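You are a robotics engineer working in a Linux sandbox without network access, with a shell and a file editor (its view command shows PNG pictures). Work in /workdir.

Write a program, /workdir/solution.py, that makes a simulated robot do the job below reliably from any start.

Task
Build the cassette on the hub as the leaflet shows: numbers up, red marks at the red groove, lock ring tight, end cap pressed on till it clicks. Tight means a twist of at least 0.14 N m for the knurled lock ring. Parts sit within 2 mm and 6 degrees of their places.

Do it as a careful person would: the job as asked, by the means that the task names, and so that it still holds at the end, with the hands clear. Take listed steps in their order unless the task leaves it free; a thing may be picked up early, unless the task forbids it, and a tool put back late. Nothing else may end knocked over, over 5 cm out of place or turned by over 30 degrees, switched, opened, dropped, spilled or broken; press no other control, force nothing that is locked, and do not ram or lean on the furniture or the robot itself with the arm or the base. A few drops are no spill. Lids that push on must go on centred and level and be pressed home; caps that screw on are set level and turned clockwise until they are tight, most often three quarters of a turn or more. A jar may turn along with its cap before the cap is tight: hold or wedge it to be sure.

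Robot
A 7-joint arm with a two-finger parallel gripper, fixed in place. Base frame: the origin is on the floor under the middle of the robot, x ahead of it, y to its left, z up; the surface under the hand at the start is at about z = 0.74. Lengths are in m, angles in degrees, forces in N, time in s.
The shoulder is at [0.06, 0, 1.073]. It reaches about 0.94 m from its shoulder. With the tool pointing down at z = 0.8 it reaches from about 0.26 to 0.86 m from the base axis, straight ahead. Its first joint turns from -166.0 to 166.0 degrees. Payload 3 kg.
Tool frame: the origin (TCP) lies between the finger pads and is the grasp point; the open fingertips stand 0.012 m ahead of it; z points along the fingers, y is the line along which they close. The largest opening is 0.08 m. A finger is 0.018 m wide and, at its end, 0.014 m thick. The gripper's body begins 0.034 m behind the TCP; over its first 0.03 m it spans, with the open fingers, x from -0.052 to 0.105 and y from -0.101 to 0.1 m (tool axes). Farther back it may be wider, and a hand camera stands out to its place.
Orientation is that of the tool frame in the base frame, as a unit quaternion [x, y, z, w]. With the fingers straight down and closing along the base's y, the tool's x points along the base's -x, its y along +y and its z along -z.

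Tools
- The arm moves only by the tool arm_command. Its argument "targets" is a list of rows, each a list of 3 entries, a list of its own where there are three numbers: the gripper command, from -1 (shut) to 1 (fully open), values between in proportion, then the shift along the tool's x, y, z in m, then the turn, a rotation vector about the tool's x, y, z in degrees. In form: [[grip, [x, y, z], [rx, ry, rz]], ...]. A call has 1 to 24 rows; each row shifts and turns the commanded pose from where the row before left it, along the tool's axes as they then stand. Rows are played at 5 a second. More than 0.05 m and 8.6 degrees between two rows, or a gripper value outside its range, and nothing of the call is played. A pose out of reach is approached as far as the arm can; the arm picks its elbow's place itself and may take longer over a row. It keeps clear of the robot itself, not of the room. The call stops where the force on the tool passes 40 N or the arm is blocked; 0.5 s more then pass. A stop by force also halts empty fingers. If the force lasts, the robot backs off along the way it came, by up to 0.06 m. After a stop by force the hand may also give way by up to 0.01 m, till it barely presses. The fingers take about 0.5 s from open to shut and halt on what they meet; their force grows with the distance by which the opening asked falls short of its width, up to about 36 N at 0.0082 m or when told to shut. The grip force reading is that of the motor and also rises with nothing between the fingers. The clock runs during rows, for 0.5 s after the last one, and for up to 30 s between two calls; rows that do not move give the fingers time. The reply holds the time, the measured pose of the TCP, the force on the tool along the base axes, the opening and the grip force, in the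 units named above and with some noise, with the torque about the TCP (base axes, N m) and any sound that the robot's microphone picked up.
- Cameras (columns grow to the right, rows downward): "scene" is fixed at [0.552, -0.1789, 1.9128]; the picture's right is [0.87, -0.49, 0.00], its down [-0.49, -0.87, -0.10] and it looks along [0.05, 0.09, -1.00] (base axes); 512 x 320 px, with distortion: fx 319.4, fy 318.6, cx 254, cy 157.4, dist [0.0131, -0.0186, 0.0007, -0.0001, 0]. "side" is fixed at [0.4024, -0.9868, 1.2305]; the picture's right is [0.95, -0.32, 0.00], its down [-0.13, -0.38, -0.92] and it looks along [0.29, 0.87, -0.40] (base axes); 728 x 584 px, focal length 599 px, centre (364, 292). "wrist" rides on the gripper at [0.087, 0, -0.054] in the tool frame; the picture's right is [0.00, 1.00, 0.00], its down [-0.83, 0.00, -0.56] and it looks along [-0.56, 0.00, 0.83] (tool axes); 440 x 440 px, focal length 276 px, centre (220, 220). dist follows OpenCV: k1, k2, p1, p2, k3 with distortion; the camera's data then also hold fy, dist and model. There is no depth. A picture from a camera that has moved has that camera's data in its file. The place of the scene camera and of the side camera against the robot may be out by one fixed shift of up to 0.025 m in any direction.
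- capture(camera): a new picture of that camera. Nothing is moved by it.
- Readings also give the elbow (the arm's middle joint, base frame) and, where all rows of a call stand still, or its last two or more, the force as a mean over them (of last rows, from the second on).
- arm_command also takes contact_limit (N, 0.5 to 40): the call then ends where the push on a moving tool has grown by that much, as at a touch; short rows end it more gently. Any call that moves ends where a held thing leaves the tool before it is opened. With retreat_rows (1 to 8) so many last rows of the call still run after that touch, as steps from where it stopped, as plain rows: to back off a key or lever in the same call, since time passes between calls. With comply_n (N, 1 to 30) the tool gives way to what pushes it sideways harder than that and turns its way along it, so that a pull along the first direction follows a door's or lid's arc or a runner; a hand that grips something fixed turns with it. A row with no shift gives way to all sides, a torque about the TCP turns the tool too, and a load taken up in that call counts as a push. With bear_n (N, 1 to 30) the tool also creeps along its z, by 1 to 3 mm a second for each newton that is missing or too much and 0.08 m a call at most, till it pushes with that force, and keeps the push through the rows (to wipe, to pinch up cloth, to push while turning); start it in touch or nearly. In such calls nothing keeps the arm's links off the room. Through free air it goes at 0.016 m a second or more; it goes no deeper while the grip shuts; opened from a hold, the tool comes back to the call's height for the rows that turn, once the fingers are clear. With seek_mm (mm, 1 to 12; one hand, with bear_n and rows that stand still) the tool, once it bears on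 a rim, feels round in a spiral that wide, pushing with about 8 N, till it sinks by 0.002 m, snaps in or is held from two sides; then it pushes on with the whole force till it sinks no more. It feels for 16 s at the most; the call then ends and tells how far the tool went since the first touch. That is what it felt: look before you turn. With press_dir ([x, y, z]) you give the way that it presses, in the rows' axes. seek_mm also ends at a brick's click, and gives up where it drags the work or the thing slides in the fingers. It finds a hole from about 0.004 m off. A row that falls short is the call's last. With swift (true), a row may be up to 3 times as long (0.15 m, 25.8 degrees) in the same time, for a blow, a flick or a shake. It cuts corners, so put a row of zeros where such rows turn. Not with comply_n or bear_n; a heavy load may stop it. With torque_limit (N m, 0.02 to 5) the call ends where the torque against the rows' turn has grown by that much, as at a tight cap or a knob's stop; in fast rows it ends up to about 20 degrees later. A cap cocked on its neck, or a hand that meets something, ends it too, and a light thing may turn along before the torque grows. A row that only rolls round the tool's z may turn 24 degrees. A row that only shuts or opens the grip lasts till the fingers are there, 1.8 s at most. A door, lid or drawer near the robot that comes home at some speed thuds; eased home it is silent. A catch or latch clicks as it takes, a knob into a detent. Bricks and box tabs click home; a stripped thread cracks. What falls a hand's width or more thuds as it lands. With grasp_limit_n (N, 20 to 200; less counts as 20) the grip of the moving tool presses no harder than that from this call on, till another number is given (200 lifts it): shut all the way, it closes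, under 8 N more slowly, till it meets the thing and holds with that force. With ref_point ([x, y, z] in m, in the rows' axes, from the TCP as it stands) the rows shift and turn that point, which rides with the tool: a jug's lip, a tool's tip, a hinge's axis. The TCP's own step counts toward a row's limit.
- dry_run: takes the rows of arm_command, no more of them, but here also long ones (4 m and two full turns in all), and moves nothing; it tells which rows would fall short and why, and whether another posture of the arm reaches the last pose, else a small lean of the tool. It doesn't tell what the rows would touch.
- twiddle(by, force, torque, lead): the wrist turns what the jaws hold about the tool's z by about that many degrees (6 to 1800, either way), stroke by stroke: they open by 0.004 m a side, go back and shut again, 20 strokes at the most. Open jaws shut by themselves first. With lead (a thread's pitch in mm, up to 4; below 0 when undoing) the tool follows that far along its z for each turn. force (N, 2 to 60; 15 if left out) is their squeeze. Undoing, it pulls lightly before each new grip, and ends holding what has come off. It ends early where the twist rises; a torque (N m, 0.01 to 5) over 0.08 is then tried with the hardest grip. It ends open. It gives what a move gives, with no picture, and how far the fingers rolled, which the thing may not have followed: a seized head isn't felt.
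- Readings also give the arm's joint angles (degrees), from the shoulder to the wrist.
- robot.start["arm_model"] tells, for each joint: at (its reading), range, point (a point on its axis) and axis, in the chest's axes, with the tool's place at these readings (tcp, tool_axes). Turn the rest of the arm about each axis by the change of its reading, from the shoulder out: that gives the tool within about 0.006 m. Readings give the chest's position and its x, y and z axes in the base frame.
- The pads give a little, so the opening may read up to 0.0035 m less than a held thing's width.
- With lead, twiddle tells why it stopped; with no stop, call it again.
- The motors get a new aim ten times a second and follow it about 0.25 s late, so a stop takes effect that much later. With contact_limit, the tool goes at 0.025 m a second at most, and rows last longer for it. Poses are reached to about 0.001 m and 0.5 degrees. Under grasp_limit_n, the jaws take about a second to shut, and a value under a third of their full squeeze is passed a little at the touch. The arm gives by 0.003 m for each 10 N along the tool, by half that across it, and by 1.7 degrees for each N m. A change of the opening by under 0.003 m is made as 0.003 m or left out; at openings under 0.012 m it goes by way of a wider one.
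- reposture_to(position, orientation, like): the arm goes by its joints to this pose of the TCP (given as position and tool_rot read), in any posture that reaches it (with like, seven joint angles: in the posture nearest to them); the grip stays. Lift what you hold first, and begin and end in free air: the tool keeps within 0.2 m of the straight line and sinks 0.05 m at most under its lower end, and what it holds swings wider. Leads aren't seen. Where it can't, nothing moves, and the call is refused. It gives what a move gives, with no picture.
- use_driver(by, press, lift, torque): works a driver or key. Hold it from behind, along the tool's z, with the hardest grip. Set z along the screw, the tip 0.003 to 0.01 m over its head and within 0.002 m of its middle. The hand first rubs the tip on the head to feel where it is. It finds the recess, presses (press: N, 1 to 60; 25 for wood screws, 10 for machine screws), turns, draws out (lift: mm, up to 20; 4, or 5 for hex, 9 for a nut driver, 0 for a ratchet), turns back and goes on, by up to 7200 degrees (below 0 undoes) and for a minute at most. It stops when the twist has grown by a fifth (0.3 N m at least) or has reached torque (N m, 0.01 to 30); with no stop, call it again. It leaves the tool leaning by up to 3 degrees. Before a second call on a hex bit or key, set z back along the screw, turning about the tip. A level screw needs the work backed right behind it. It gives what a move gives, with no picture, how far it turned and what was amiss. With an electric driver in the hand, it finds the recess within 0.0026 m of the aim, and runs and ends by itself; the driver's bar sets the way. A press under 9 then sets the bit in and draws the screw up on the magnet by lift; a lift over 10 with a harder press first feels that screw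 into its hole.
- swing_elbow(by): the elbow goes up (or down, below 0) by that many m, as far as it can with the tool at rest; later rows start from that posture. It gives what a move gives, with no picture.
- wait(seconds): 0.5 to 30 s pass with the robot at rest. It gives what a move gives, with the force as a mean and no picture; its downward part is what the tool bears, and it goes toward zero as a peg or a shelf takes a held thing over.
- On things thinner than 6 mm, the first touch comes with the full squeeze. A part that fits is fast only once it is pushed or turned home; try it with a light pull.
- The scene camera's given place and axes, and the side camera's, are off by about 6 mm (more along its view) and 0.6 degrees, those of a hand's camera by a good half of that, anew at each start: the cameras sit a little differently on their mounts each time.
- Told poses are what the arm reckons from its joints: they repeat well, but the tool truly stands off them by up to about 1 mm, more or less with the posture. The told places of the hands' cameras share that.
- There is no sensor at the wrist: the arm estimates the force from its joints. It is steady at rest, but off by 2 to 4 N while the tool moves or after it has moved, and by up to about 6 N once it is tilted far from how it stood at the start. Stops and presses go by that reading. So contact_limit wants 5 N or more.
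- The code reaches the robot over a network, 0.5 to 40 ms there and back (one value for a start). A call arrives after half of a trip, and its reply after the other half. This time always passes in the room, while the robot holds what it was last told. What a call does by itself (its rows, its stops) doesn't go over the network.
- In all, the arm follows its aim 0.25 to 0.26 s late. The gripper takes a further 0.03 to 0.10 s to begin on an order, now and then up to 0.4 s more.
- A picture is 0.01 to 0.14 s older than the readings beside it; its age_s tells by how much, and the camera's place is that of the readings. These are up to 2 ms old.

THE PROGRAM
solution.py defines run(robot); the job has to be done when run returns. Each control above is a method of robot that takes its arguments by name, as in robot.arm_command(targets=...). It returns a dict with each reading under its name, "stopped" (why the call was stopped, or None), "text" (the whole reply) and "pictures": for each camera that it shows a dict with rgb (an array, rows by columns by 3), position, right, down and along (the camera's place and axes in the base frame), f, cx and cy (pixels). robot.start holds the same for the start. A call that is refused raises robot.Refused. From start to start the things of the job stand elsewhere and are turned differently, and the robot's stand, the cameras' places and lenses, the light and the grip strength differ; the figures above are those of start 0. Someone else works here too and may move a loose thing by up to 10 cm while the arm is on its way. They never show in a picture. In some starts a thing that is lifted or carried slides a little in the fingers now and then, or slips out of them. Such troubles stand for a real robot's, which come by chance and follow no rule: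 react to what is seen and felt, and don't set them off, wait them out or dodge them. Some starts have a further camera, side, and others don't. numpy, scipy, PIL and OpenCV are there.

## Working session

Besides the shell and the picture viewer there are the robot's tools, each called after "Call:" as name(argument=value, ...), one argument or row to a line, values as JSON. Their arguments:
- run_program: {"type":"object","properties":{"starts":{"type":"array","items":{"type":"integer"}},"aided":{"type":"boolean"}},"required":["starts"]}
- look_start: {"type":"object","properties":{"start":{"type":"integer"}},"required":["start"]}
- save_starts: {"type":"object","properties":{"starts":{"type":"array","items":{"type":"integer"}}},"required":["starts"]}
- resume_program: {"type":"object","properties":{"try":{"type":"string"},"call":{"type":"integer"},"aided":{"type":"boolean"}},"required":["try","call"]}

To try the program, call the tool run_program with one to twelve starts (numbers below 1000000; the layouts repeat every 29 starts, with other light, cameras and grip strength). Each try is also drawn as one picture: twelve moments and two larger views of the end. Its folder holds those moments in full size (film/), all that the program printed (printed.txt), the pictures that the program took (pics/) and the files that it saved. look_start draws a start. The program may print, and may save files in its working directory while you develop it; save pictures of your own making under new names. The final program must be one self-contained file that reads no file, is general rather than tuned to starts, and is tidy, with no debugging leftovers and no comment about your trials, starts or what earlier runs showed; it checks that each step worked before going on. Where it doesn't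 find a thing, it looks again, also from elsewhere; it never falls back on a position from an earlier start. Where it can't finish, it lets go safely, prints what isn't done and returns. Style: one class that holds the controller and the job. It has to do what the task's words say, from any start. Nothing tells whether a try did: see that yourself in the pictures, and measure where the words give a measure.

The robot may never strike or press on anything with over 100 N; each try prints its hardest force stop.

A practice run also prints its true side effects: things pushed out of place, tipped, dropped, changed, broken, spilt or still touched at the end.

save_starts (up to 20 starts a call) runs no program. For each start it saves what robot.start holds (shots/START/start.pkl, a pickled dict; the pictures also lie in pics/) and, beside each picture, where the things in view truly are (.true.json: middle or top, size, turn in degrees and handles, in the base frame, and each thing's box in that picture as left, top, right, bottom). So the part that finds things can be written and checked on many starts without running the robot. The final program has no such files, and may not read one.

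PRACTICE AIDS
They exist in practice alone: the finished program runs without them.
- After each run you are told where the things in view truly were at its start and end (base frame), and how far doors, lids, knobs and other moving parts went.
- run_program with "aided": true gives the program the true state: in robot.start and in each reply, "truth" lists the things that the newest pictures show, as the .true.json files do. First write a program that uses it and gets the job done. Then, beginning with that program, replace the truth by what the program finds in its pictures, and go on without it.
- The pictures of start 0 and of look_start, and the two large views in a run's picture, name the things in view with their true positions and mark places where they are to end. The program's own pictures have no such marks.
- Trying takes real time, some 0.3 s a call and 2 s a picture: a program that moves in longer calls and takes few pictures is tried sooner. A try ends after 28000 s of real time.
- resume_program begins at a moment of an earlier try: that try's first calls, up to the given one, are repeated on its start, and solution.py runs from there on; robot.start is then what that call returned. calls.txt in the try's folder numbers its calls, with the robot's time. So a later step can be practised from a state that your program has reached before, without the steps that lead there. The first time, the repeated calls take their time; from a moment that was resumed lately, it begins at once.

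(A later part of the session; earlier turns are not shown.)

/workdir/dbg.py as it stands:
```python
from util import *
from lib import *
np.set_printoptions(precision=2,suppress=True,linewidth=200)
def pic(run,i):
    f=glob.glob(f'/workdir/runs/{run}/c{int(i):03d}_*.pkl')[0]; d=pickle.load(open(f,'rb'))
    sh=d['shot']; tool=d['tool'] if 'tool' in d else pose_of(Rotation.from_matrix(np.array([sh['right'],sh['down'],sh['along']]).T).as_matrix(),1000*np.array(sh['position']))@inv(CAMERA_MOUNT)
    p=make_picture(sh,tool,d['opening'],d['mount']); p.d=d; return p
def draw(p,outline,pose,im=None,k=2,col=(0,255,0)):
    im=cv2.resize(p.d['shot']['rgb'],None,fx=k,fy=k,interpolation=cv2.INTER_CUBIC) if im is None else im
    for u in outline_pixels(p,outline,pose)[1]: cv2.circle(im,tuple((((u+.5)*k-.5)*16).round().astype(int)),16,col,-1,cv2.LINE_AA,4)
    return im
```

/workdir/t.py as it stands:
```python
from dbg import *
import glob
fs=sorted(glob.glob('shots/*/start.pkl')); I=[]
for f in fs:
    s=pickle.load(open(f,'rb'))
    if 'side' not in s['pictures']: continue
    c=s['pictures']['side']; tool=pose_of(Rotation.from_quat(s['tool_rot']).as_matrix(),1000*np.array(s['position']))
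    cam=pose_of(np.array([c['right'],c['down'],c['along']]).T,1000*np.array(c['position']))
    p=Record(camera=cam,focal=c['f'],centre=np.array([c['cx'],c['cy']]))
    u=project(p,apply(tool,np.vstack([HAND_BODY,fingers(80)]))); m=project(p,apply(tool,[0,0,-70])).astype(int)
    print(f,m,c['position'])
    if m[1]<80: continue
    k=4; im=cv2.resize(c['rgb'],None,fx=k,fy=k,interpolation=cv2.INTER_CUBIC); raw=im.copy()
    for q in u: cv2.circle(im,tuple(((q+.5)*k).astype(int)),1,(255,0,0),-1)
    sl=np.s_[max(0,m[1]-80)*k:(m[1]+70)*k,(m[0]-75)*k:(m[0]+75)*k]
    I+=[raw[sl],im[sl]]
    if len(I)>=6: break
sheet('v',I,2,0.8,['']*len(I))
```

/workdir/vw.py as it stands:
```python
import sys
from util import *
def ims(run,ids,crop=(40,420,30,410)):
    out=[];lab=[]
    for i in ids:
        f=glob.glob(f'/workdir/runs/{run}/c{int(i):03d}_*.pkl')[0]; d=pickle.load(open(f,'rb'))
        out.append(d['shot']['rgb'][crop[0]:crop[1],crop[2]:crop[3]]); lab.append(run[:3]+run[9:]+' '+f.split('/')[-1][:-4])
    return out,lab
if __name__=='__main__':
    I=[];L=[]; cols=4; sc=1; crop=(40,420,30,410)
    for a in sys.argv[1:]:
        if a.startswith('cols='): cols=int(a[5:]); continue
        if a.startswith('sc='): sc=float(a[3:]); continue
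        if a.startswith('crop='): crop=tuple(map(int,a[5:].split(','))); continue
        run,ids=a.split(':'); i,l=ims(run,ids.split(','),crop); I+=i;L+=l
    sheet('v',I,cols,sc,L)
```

View /workdir/tmp/v.png

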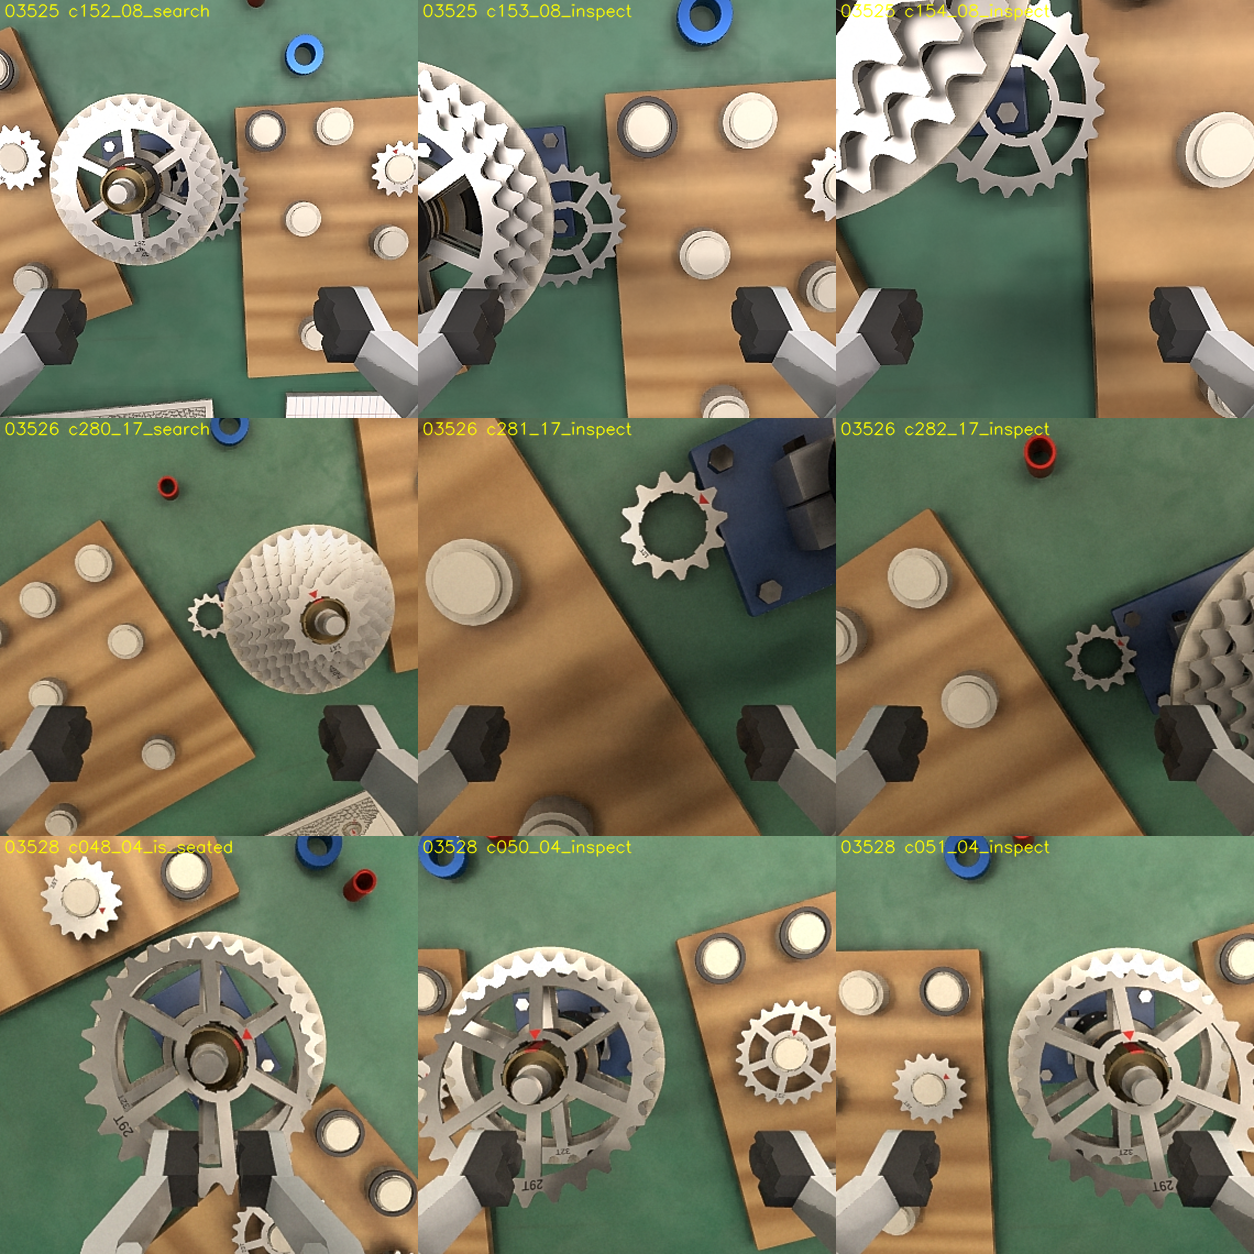

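```bash
cd /workdir; sed -i 's/if m\[1\]<80: continue/if m[1]<80 or not 80<m[0]<650: continue/; s/len(I)>=6/len(I)>=8/; s/sheet(.v.,I,2,0.8/sheet("v",I,4,0.62/' t.py; python3 t.py | tail -3
```

```text
shots/19/start.pkl [235  22] [ 0.05 -0.79  1.18]
shots/2/start.pkl [712  35] [0.32 0.97 1.16]
shots/20/start.pkl [ 97 102] [ 0.29 -0.98  1.19]
```

View /workdir/tmp/v.png

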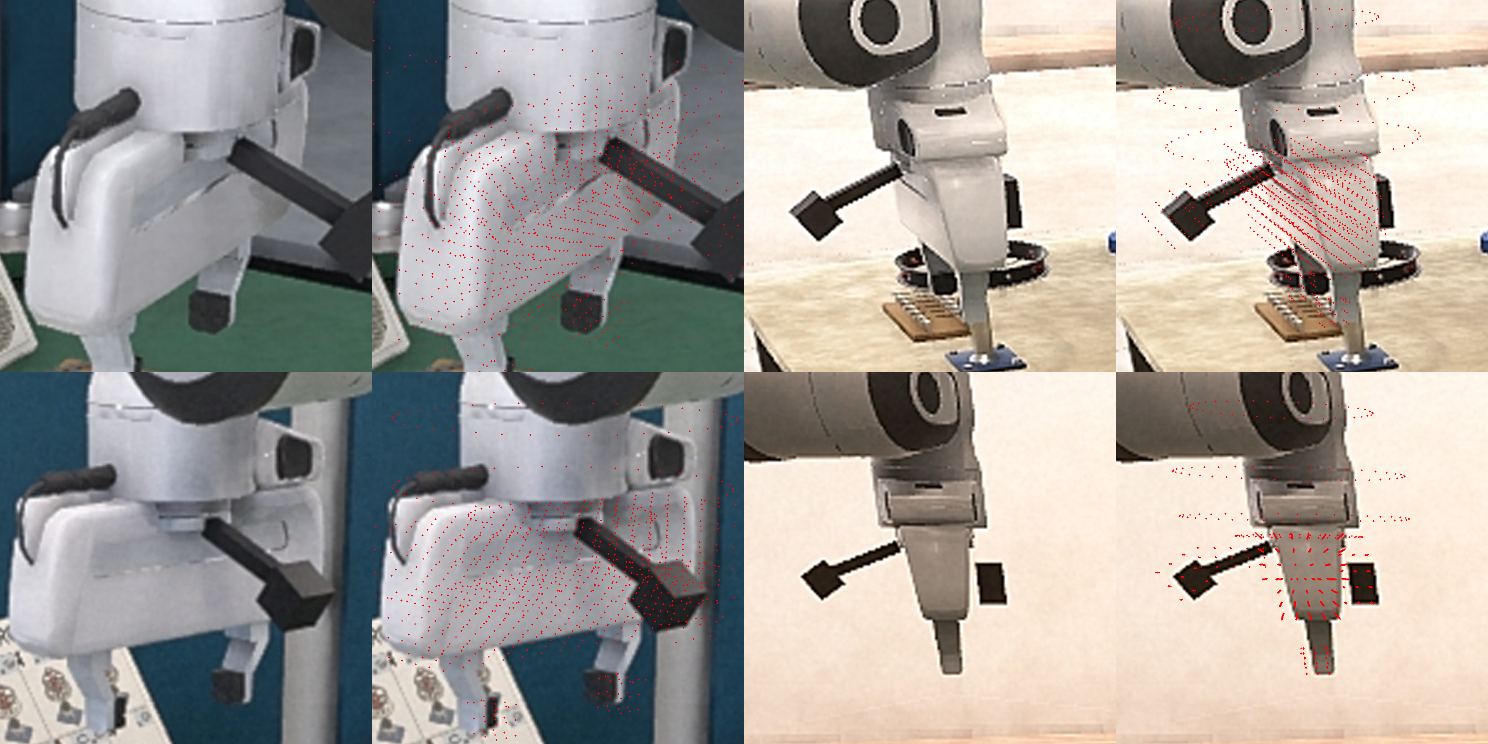

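```bash
cd /workdir; awk '/^\* 14T/,/^\* 12T/' runs/035_start26/log.txt | cut -c1-190 | sed 's/  */ /g' | head -70
```

```text
* 14T sprocket 840.9
 grip 14T sprocket cost 0.31 #10/18 room 24 16.5 yaw 35 pitch 30
 [c175] [c176] hover [514.1 161.4 764.7] d [ 0.9 2.1 -2. ] [0.1 0.1 0.3] lean 0.0 sc 0.79 0.80
 down [ 0.1 -0.2 0.2] F [-0.8, 1.1, -1.1]
 op 58.1 35.3
 [c177] held [ 0.2 -0.6 0.5] [-1.2 -0.5 0. ] sc [0.71 0.71] op 58.1
 [c178] held [ 0. -0. -0.1] [-0.1 0.4 -0.2] sc [0.67 0.67] op 58.1
 sight [ 0.3 -0.1 26.2] [-0.3 0.5 -0.3] hub [ 0.1 -0.2] q 0.66 e [-0.1 -0. 0.5] F [-1.4, 0.0, -1.2]
 INJECT 14T sprocket [ 600. -150. 906.] [-0.1 0.6]
 LOST 14T sprocket [ 600. -149. 906.]
 [c179] NOTON op 51.1
 [c180] seat [-0.2 0.1 4.5] [ 0.3 -0.2 -0.1] sc 0.51 True
 [c181] seat [-0.1 1.2 5.2] [ 0.2 -0. 0.4] sc 0.44 True
 [c182] [c183] INSPECT [ 600. -150. 893.] -> [ 599.7 -150.8 893. ] lean 7 sc 0.63 True
 grip 14T sprocket cost 0.29 #3/18 room 24 7.6 yaw -110 pitch 30
 [c184] [c185] hover [ 599.4 -151.2 892.7] d [-0.3 -0.5 -0.3] [ 0. -0.1 0.4] lean 7.2 sc 0.81 0.79
 down [-0.2 -0.5 0.6] F [0.3, 1.1, -1.0]
 op 58.1 35.3
 [c186] held [ 1.2 -0.4 -0.1] [ 1.3 -0.3 0.3] sc [0.82 0.42] op 58.1
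 [c187] held [-0. -0.1 0. ] [ 0. -0. -0.2] sc [0.65 0.65] op 58.1
 sight [-0.5 -0.4 26.4] [ 0. -0.1 0.1] hub [-0.2 -0.3] q 0.50 e [ 0.3 -0. 0.6] F [0.5, 2.0, -0.5]
 [c188] held [ 0. -0.1 0.2] [-0.2 -0.1 0. ] sc [0.73 0.73] op 58.1
 sight [-0. 0.2 6.3] [-0.2 -0.2 0.1] hub [-0.2 -0.1] q 0.57 e [ 0.1 -0. 0.1] F [-1.4, 1.2, -0.3]
 [c189] held [ 0. 0.2 -0.1] [0.6 0. 0.1] sc [0.74 0.74] op 58.1
 sight [0. 0.5 2.9] [ 0.7 -0.1 -0.1] hub [-0.2 -0.2] q 0.57 e [ 0.3 -0.4 5.2] F [-1.4, 4.4, 11.6]
 BLOCKED [ 0.1 -0.5 2.9]
 [c190] held [-0.1 -0.2 0.1] [ 0.5 -0.4 -0.1] sc [0.71 0.7 ] op 58.1
 sight [ 0.3 -0.8 5.9] [ 0.7 -0.6 -0.2] hub [-0.1 -0.2] q 0.60 e [-0.4 0.3 -0.2] F [0.2, 2.0, -2.8]
 [c191] held [0.1 0.1 0.2] [ 0.2 -0.2 0.1] sc [0.7 0.7] op 58.1
 sight [0.5 0.7 2.8] [ 0. -0.1 0. ] hub [-0. -0.2] q 0.63 e [-0.1 -1. 4.8] F [-0.6, 1.6, 10.3]
 BLOCKED [-0.2 -0.8 2.8]
 [c192] held [-0.1 -0.2 0.2] [ 0.4 -0.3 -0.1] sc [0.71 0.71] op 58.1
 sight [-0.7 -0.9 6. ] [ 0.4 -0.4 0. ] hub [-0.1 0.1] q 0.55 e [ 0.3 0.3 -0.2] F [-1.1, 0.8, -1.5]
 [c193] held [ 0.1 0.1 -0.1] [ 0.1 -0. 0.1] sc [0.7 0.7] op 58.1
 sight [-0.4 0.1 3.1] [ 0.2 -0.3 -0.2] hub [0. 0.] q 0.57 e [ 0.6 -0.8 5.3] F [-1.6, 0.7, 10.6]
 BLOCKED [0.4 0.1 3.1]
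 [c194] held [-0.1 -0.2 0.1] [ 0.3 -0.5 -0.1] sc [0.65 0.65] op 58.1
 sight [-0. -1.5 5.7] [ 0.3 -0.5 -0.2] hub [-0.1 0. ] q 0.56 e [-0.2 0.5 -0.5] F [0.3, 1.0, -1.0]
 [c195] held [ 0. 0.1 -0. ] [-0.2 0.6 0.2] sc [0.74 0.74] op 58.1
 sight [-0.3 -0.5 3.6] [-0.6 0.6 0.4] hub [-0.2 -0.1] q 0.53 e [ 0.4 -0.5 5.8] F [-2.7, 1.7, 11.0]
 BLOCKED [0.1 0.6 3.6]
 [c196] held [ 0. 0. -0.1] [ 0.1 -0.3 -0.2] sc [0.68 0.68] op 58.1
 sight [-0.1 -0.7 5.6] [ 0.2 -0.1 -0.4] hub [-0.3 -0.2] q 0.55 e [ 0.1 0.1 -0.3] F [0.0, 0.8, -1.4]
 [c197] held [ 0. 0.1 -0.2] [0.1 0.1 0.1] sc [0.71 0.71] op 58.1
 sight [0.2 0.5 3.3] [ 0.1 0.1 -0.1] hub [-0. 0.] q 0.60 e [ 0.4 -0.8 5.7] F [-0.8, 2.1, 11.2]
 BLOCKED [-0.1 -0.5 3.3]
 [c198] held [-0.1 -0.2 0.3] [-0.2 0.1 0. ] sc [0.68 0.68] op 58.1
 sight [-0.3 -1.1 6.1] [-0.1 0. 0.1] hub [-0.1 0. ] q 0.57 e [ 0.1 0.2 -0.2] F [-0.8, 0.5, -2.5]
 [c199] held [0. 0. 0.] [-0.1 0.1 0. ] sc [0.72 0.72] op 58.1
 sight [-0.3 -0.1 3.5] [-0.2 -0. -0. ] hub [ 0. -0.2] q 0.57 e [ 0.5 -1. 5.7] F [-2.1, 2.4, 13.4]
 BLOCKED [0.2 0.1 3.5]
 NOTON op 58.1
 PUTBACK
 [c200] seat [-1. 0.1 -0.2] [-0. 0. 1.3] sc 0.01 True
 [c201] seat [0.7 1.1 4.6] [0. 0. 0.7] sc 0.39 True
 [c202] [c203] INSPECT [ 600. -150. 893.] -> [ 598.5 -150.8 894.7] lean 9 sc 0.66 True
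 grip 14T sprocket cost 0.27 #3/18 room 26 7.9 yaw -110 pitch 30
 [c204] [c205] hover [ 598.2 -151. 893.9] d [-0.3 -0.3 -0.7] [-0.2 0.3 0.4] lean 9.3 sc 0.81 0.79
 down [ 0.1 0.3 -0.3] F [-0.2, 0.4, -0.7]
 op 58.1 35.8
 [c206] held [0.6 0.2 0.8] [ 0.3 -1.1 0.7] sc [0.81 0.81] op 58.1
 [c207] held [-0. 0. -0.3] [ 0.5 -0.4 -0.1] sc [0.67 0.67] op 58.1
 sight [-0.4 0.1 25.8] [ 0.4 -0.5 -0. ] hub [-0.3 -0. ] q 0.63 e [ 0.1 -0.1 0.4] F [-0.7, 1.6, -0.6]
 [c208] held [0. 0. 0.1] [-0.5 -0. -0.1] sc [0.76 0.76] op 58.1
 sight [0.2 0.3 6.2] [-0.3 -0. -0. ] hub [-0.2 0.1] q 0.56 e [-0.2 -0.1 0.1] F [1.6, 1.9, -0.3]
 [c209] held [-0. -0. 0.] [ 0.4 -0. 0. ] sc [0.78 0.79] op 58.1
 sight [0.4 0.9 2.8] [ 0.4 -0.2 -0.2] hub [-0.1 0. ] q 0.58 e [-0. -1.1 5. ] F [-1.8, 2.9, 11.3]
 BLOCKED [-0. -1. 2.8]
 [c210] held [-0. -0.1 0.1] [ 0. -0.2 -0. ] sc [0.73 0.73] op 58.1
 sight [ 0.1 -0.9 5.8] [-0.1 -0.3 -0.1] hub [-0.1 -0. ] q 0.56 e [-0.3 0.2 -0.3] F [-0.3, 0.7, -1.4]
```

```bash
cd /workdir; awk '/^\* spoke/{exit} {print}' runs/035_start24/log.txt | cut -c1-170 | sed 's/  */ /g' | head -70
```

```text
 [c000] [c001] [c002] [c003] [c004]cal [-3.12 2.22 3.04] [-0.02 -0.14 0.12] 0.87
 [c005] [c006] [c007] [c008]hub [600.22 -49.17 889.27] groove 179.8 red 0.65 [0.83, 0.75, 0.79, 0.76]
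 stock [('spo', 728, 338, 0.93), ('23T', 652, 125, 0.77), ('14T', 573, 210, 0.76), ('18T', 581, 324, 0.73), ('20T', 554, -448, 0.73), ('32T', 709, -301, 0.73), ('16T', 5
 [c009] hunches [(474, -50, 757, 0.86)]
 [c010] [c011] INSPECT [474. -50. 757.] -> [474. -50.4 753. ] lean 0 sc 0.84 True
 grip lock ring cost 0.35 #1/24 room 20 56.9 yaw 15 pitch 0
 [c012] [c013] hover [473.9 -50.5 753.2] d [-0.2 -0.1 0.2] [ 0.1 0.2 -0.3] lean 0.0 sc 0.84 0.83
 down [-0.2 0.1 0.1] F [-0.8, 0.7, 1.2]
 op 38.4 34.6
 [c014] held [ 0.3 -0. -0.2] [ 0.2 -0.5 0. ] sc [0.82 0.82] op 38.4
 spot [434. -50. 740.]
 INJECT lock ring [437. -51. 975.] [-7.8 -0.9]
 LOST lock ring [415. -53. 974.]
 [c015] hunches [(423, -52, 756, 0.86)]
 [c016] [c017] INSPECT [423. -52. 756.] -> [423.7 -52.7 753. ] lean 1 sc 0.87 True
 [c018] hunches [(661, -45, 763, 0.89)]
 [c019] [c020] INSPECT [661. -45. 763.] -> [661.6 -44.4 761.1] lean 0 sc 0.90 True
 grip end cap cost 2.61 #120/24 room 10 16.6 yaw 0 pitch 42
 [c021] [c022] hover [660.8 -44.5 761.5] d [-0.7 -0. 0.3] [ 0. -0. 0.4] lean 0.0 sc 0.89 0.87
 down [0.2 0.2 0.3] F [-0.9, -1.1, -0.3]
 op 18.8 32.3
 [c023] held [ 0.1 0.2 -0. ] [ 0.2 -0.3 0. ] sc [0.88 0.89] op 18.8
 spot [762. -44. 740.]
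 no posture
 [c024] hunches [(661, -45, 762, 0.89)]
 [c025] [c026] INSPECT [661. -45. 762.] -> [661.4 -44.4 761. ] lean 0 sc 0.90 True
 grip end cap cost 2.62 #120/24 room 10 16.3 yaw -0 pitch 42
 [c027] [c028] hover [660.9 -44. 761.1] d [-0.5 0.3 0.1] [-0.1 -0.1 0.8] lean 0.0 sc 0.88 0.87
 down [0.2 0.4 0.1] F [0.6, -0.5, -0.3]
 op 18.8 32.1
 [c029] held [0. 0.4 0.4] [ 0. -0.6 0. ] sc [0.87 0.89] op 18.8
 spot [761. -44. 740.]
 no posture
 [c030] hunches [(661, -44, 762, 0.89)]
 [c031] [c032] INSPECT [661. -44. 762.] -> [661. -43.5 760.9] lean 0 sc 0.90 True
 grip end cap cost 2.64 #120/24 room 10 15.9 yaw -0 pitch 42
 [c033] [c034] hover [660.7 -43.7 761.3] d [-0.3 -0.2 0.5] [-0.1 -0.2 0.6] lean 0.0 sc 0.89 0.88
 down [-0.4 0. 0.1] F [-1.0, -1.1, 0.6]
 op 18.8 32.6
 [c035] held [-0.4 -0.1 -0.1] [ 0. -0.4 0. ] sc [0.88 0.89] op 18.8
 spot [761. -44. 740.]
 no posture
 [c036] hunches [(661, -43, 759, 0.86)]
 [c037] [c038] INSPECT [661. -43. 759.] -> [660.8 -43.5 760.5] lean 0 sc 0.90 True
 grip end cap cost 2.67 #120/24 room 10 15.8 yaw 1 pitch 42
 [c039] [c040] hover [660.4 -43.7 761.4] d [-0.4 -0.2 0.8] [0. 0. 0.7] lean 0.0 sc 0.89 0.88
 down [-0.3 0.3 -0.5] F [-0.6, -1.4, 0.4]
 op 18.8 32.1
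 [c041] held [-0.4 0.2 0. ] [ 0. -0.6 0. ] sc [0.87 0.89] op 18.8
 spot [761. -44. 740.]
 no posture
 [c042] hunches [(661, -44, 762, 0.89)]
 [c043] [c044] INSPECT [661. -44. 762.] -> [660.7 -43.8 760.8] lean 2 sc 0.90 True
 grip end cap cost 2.68 #120/24 room 10 15.7 yaw 0 pitch 42
 [c045] [c046] hover [660.2 -43.8 761.9] d [-0.5 -0. 1.1] [-0. -0.2 0.8] lean 0.0 sc 0.88 0.88
 down [ 0.4 0.4 -0.3] F [-0.8, -1.7, -0.7]
 op 18.6 32.9
 [c047] held [ 0.2 0.3 -0.4] [ 0. -0.5 0. ] sc [0.87 0.89] op 18.6
 spot [761. -44. 740.]
 no posture
 [c048] hunches [(660, -44, 762, 0.89)]
 [c049] [c050] INSPECT [660. -44. 762.] -> [660.6 -43.6 761.2] lean 0 sc 0.90 True
 grip end cap cost 2.69 #120/24 room 9 15.6 yaw 0 pitch 42
 [c051] [c052] hover [660.1 -43.6 761.4] d [-0.5 0. 0.2] [-0.1 0. 0.7] lean 0.0 sc 0.89 0.87
 down [-0.1 -0. 0.1] F [-0.4, -0.3, -0.5]
 op 18.3 32.5
 [c053] held [-0.9 -0.1 0.2] [ 0.2 -0.3 0. ] sc [0.88 0.9 ] op 18.3
 spot [761. -44. 740.]
 no posture
```

```bash
cd /workdir; awk '/^\* 14T/,/^\* 12T/' runs/035_start26/log.txt | cut -c1-150 | sed 's/  */ /g' | tail -14; python3 vw.py 035_start26:178,182,188,189,193,200 cols=3 sc=2.4 crop=130,350,110,330
```

```text
 [c249] held [ 0.1 -0.1 0.3] [0.6 0.3 0.1] sc [0.56 0.56] op 58.0
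 sight [-0.6 0.4 3.1] [ 1. 0.3 -0.2] hub [0. 0.1] q 0.68 e [ 0.8 -0.1 5. ] F [-5.1, 2.8, 10.1]
 BLOCKED [-0. -0.7 3.1]
 [c250] held [-0.1 0.1 -0.1] [-0.2 0.4 0. ] sc [0.61 0.61] op 58.0
 sight [-0.2 -0.4 5.7] [ 0. 0.6 -0.1] hub [-0.3 0.1] q 0.69 e [ 0.1 0.3 -0.2] F [-0.7, 1.8, -3.0]
 [c251] held [ 0.1 -0.1 0.3] [ 1.3 0.1 -0.2] sc [0.57 0.57] op 58.0
 sight [0.2 0.3 2.9] [ 1.6 0.2 -0.2] hub [0.1 0.1] q 0.68 e [ 0.8 -0.4 4.8] F [-3.5, 1.0, 9.2]
 BLOCKED [-0.4 -0. 2.9]
 [c252] held [-0.1 0.1 -0.1] [-0.2 0.2 -0. ] sc [0.53 0.53] op 58.0
 sight [ 0. -0.5 6.3] [-0.3 0.1 0.2] hub [ 0.1 -0.2] q 0.72 e [ 0.2 -0.2 0.4] F [-1.0, 1.4, -2.3]
 [c253] held [-0. -0. -0.] [-0.3 -0.5 0.2] sc [0.67 0.67] op 58.0
 sight [-0.2 0.2 -2.3] [-0.4 -0.5 0.2] hub [-0.1 0.3] q 0.77 e [ 0.3 0. -0.1] F [-1.1, 2.4, -0.9]
 [c254] seat [-0.6 0.4 -1.6] [-0. 0. -0.1] sc 0.60 True
* 12T sprocket 1123.8
```

View /workdir/tmp/v.png

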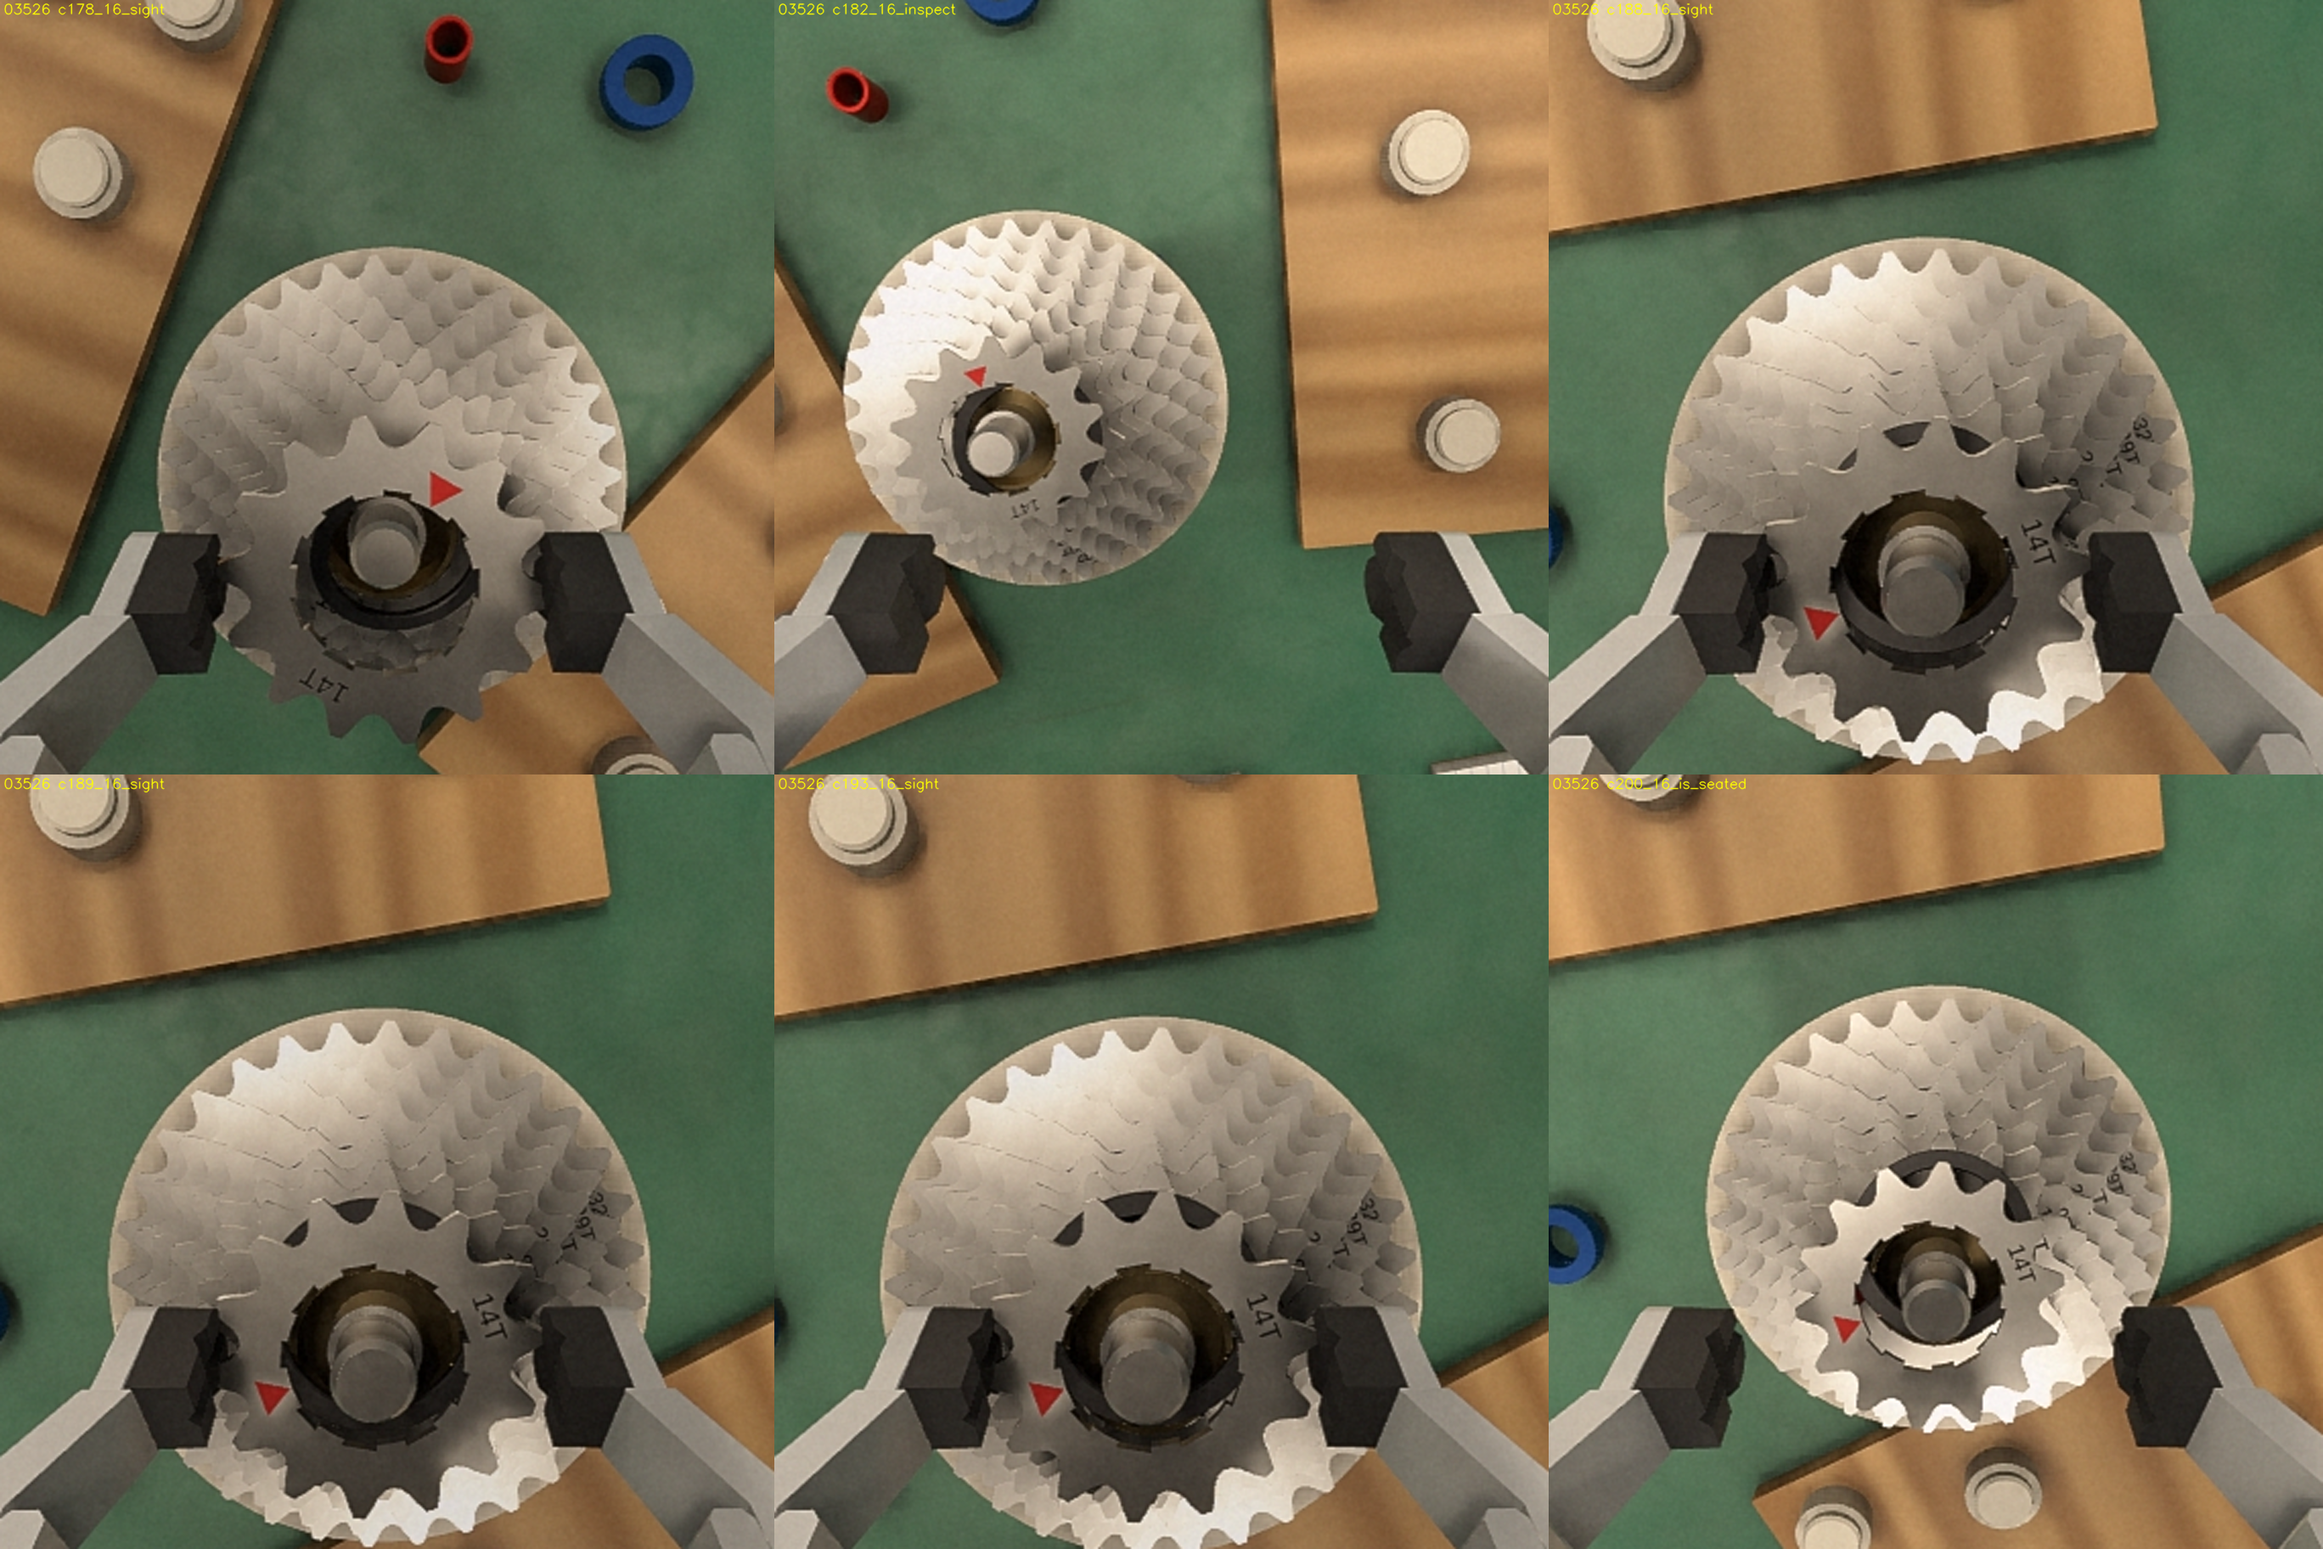

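```bash
cd /workdir; grep -B12 '^\* 14T' runs/035_start26/log.txt | cut -c1-150 | sed 's/  */ /g'; python3 vw.py 035_start26:172,173,174 cols=3 sc=2 crop=130,350,110,330; grep -h " seat " runs/035*/log.txt | wc -l
```

```text
 NOTON op 33.7
 [c168] hunches [(433, 38, 758, 0.81)]
 [c169] [c170] INSPECT [433. 38. 758.] -> [431.8 39.4 763.4] lean 29 sc 0.86 True
 grip spacer cost 1.93 #16/18 room 24 0.4 yaw -43 pitch 30
 [c171] [c172] hover [431.8 39.4 764.3] d [ 0.1 -0.1 0.9] [ 0.1 0.2 -0.4] lean 28.0 sc 0.81 0.84
 down [-0.2 -0.1 -0. ] F [-0.1, 0.7, -0.7]
 op 41.4 35.6
 [c173] held [-2. -0.9 2. ] [-0.6 -2.8 -0.1] sc [0.91 0.91] op 41.4
 STOP stopped in row 3: the held thing left the tool; the commanded pose is now t [ 602.9 -151.2 923.3] [-1.0, 1.5, -1.6]
 LOST spacer [ 600. -150. 916.]
 NOTON op 34.6
 [c174] seat [ 0.3 -1.9 0.2] [-0. 0. -0.] sc 0.51 True
* 14T sprocket 840.9
89
```

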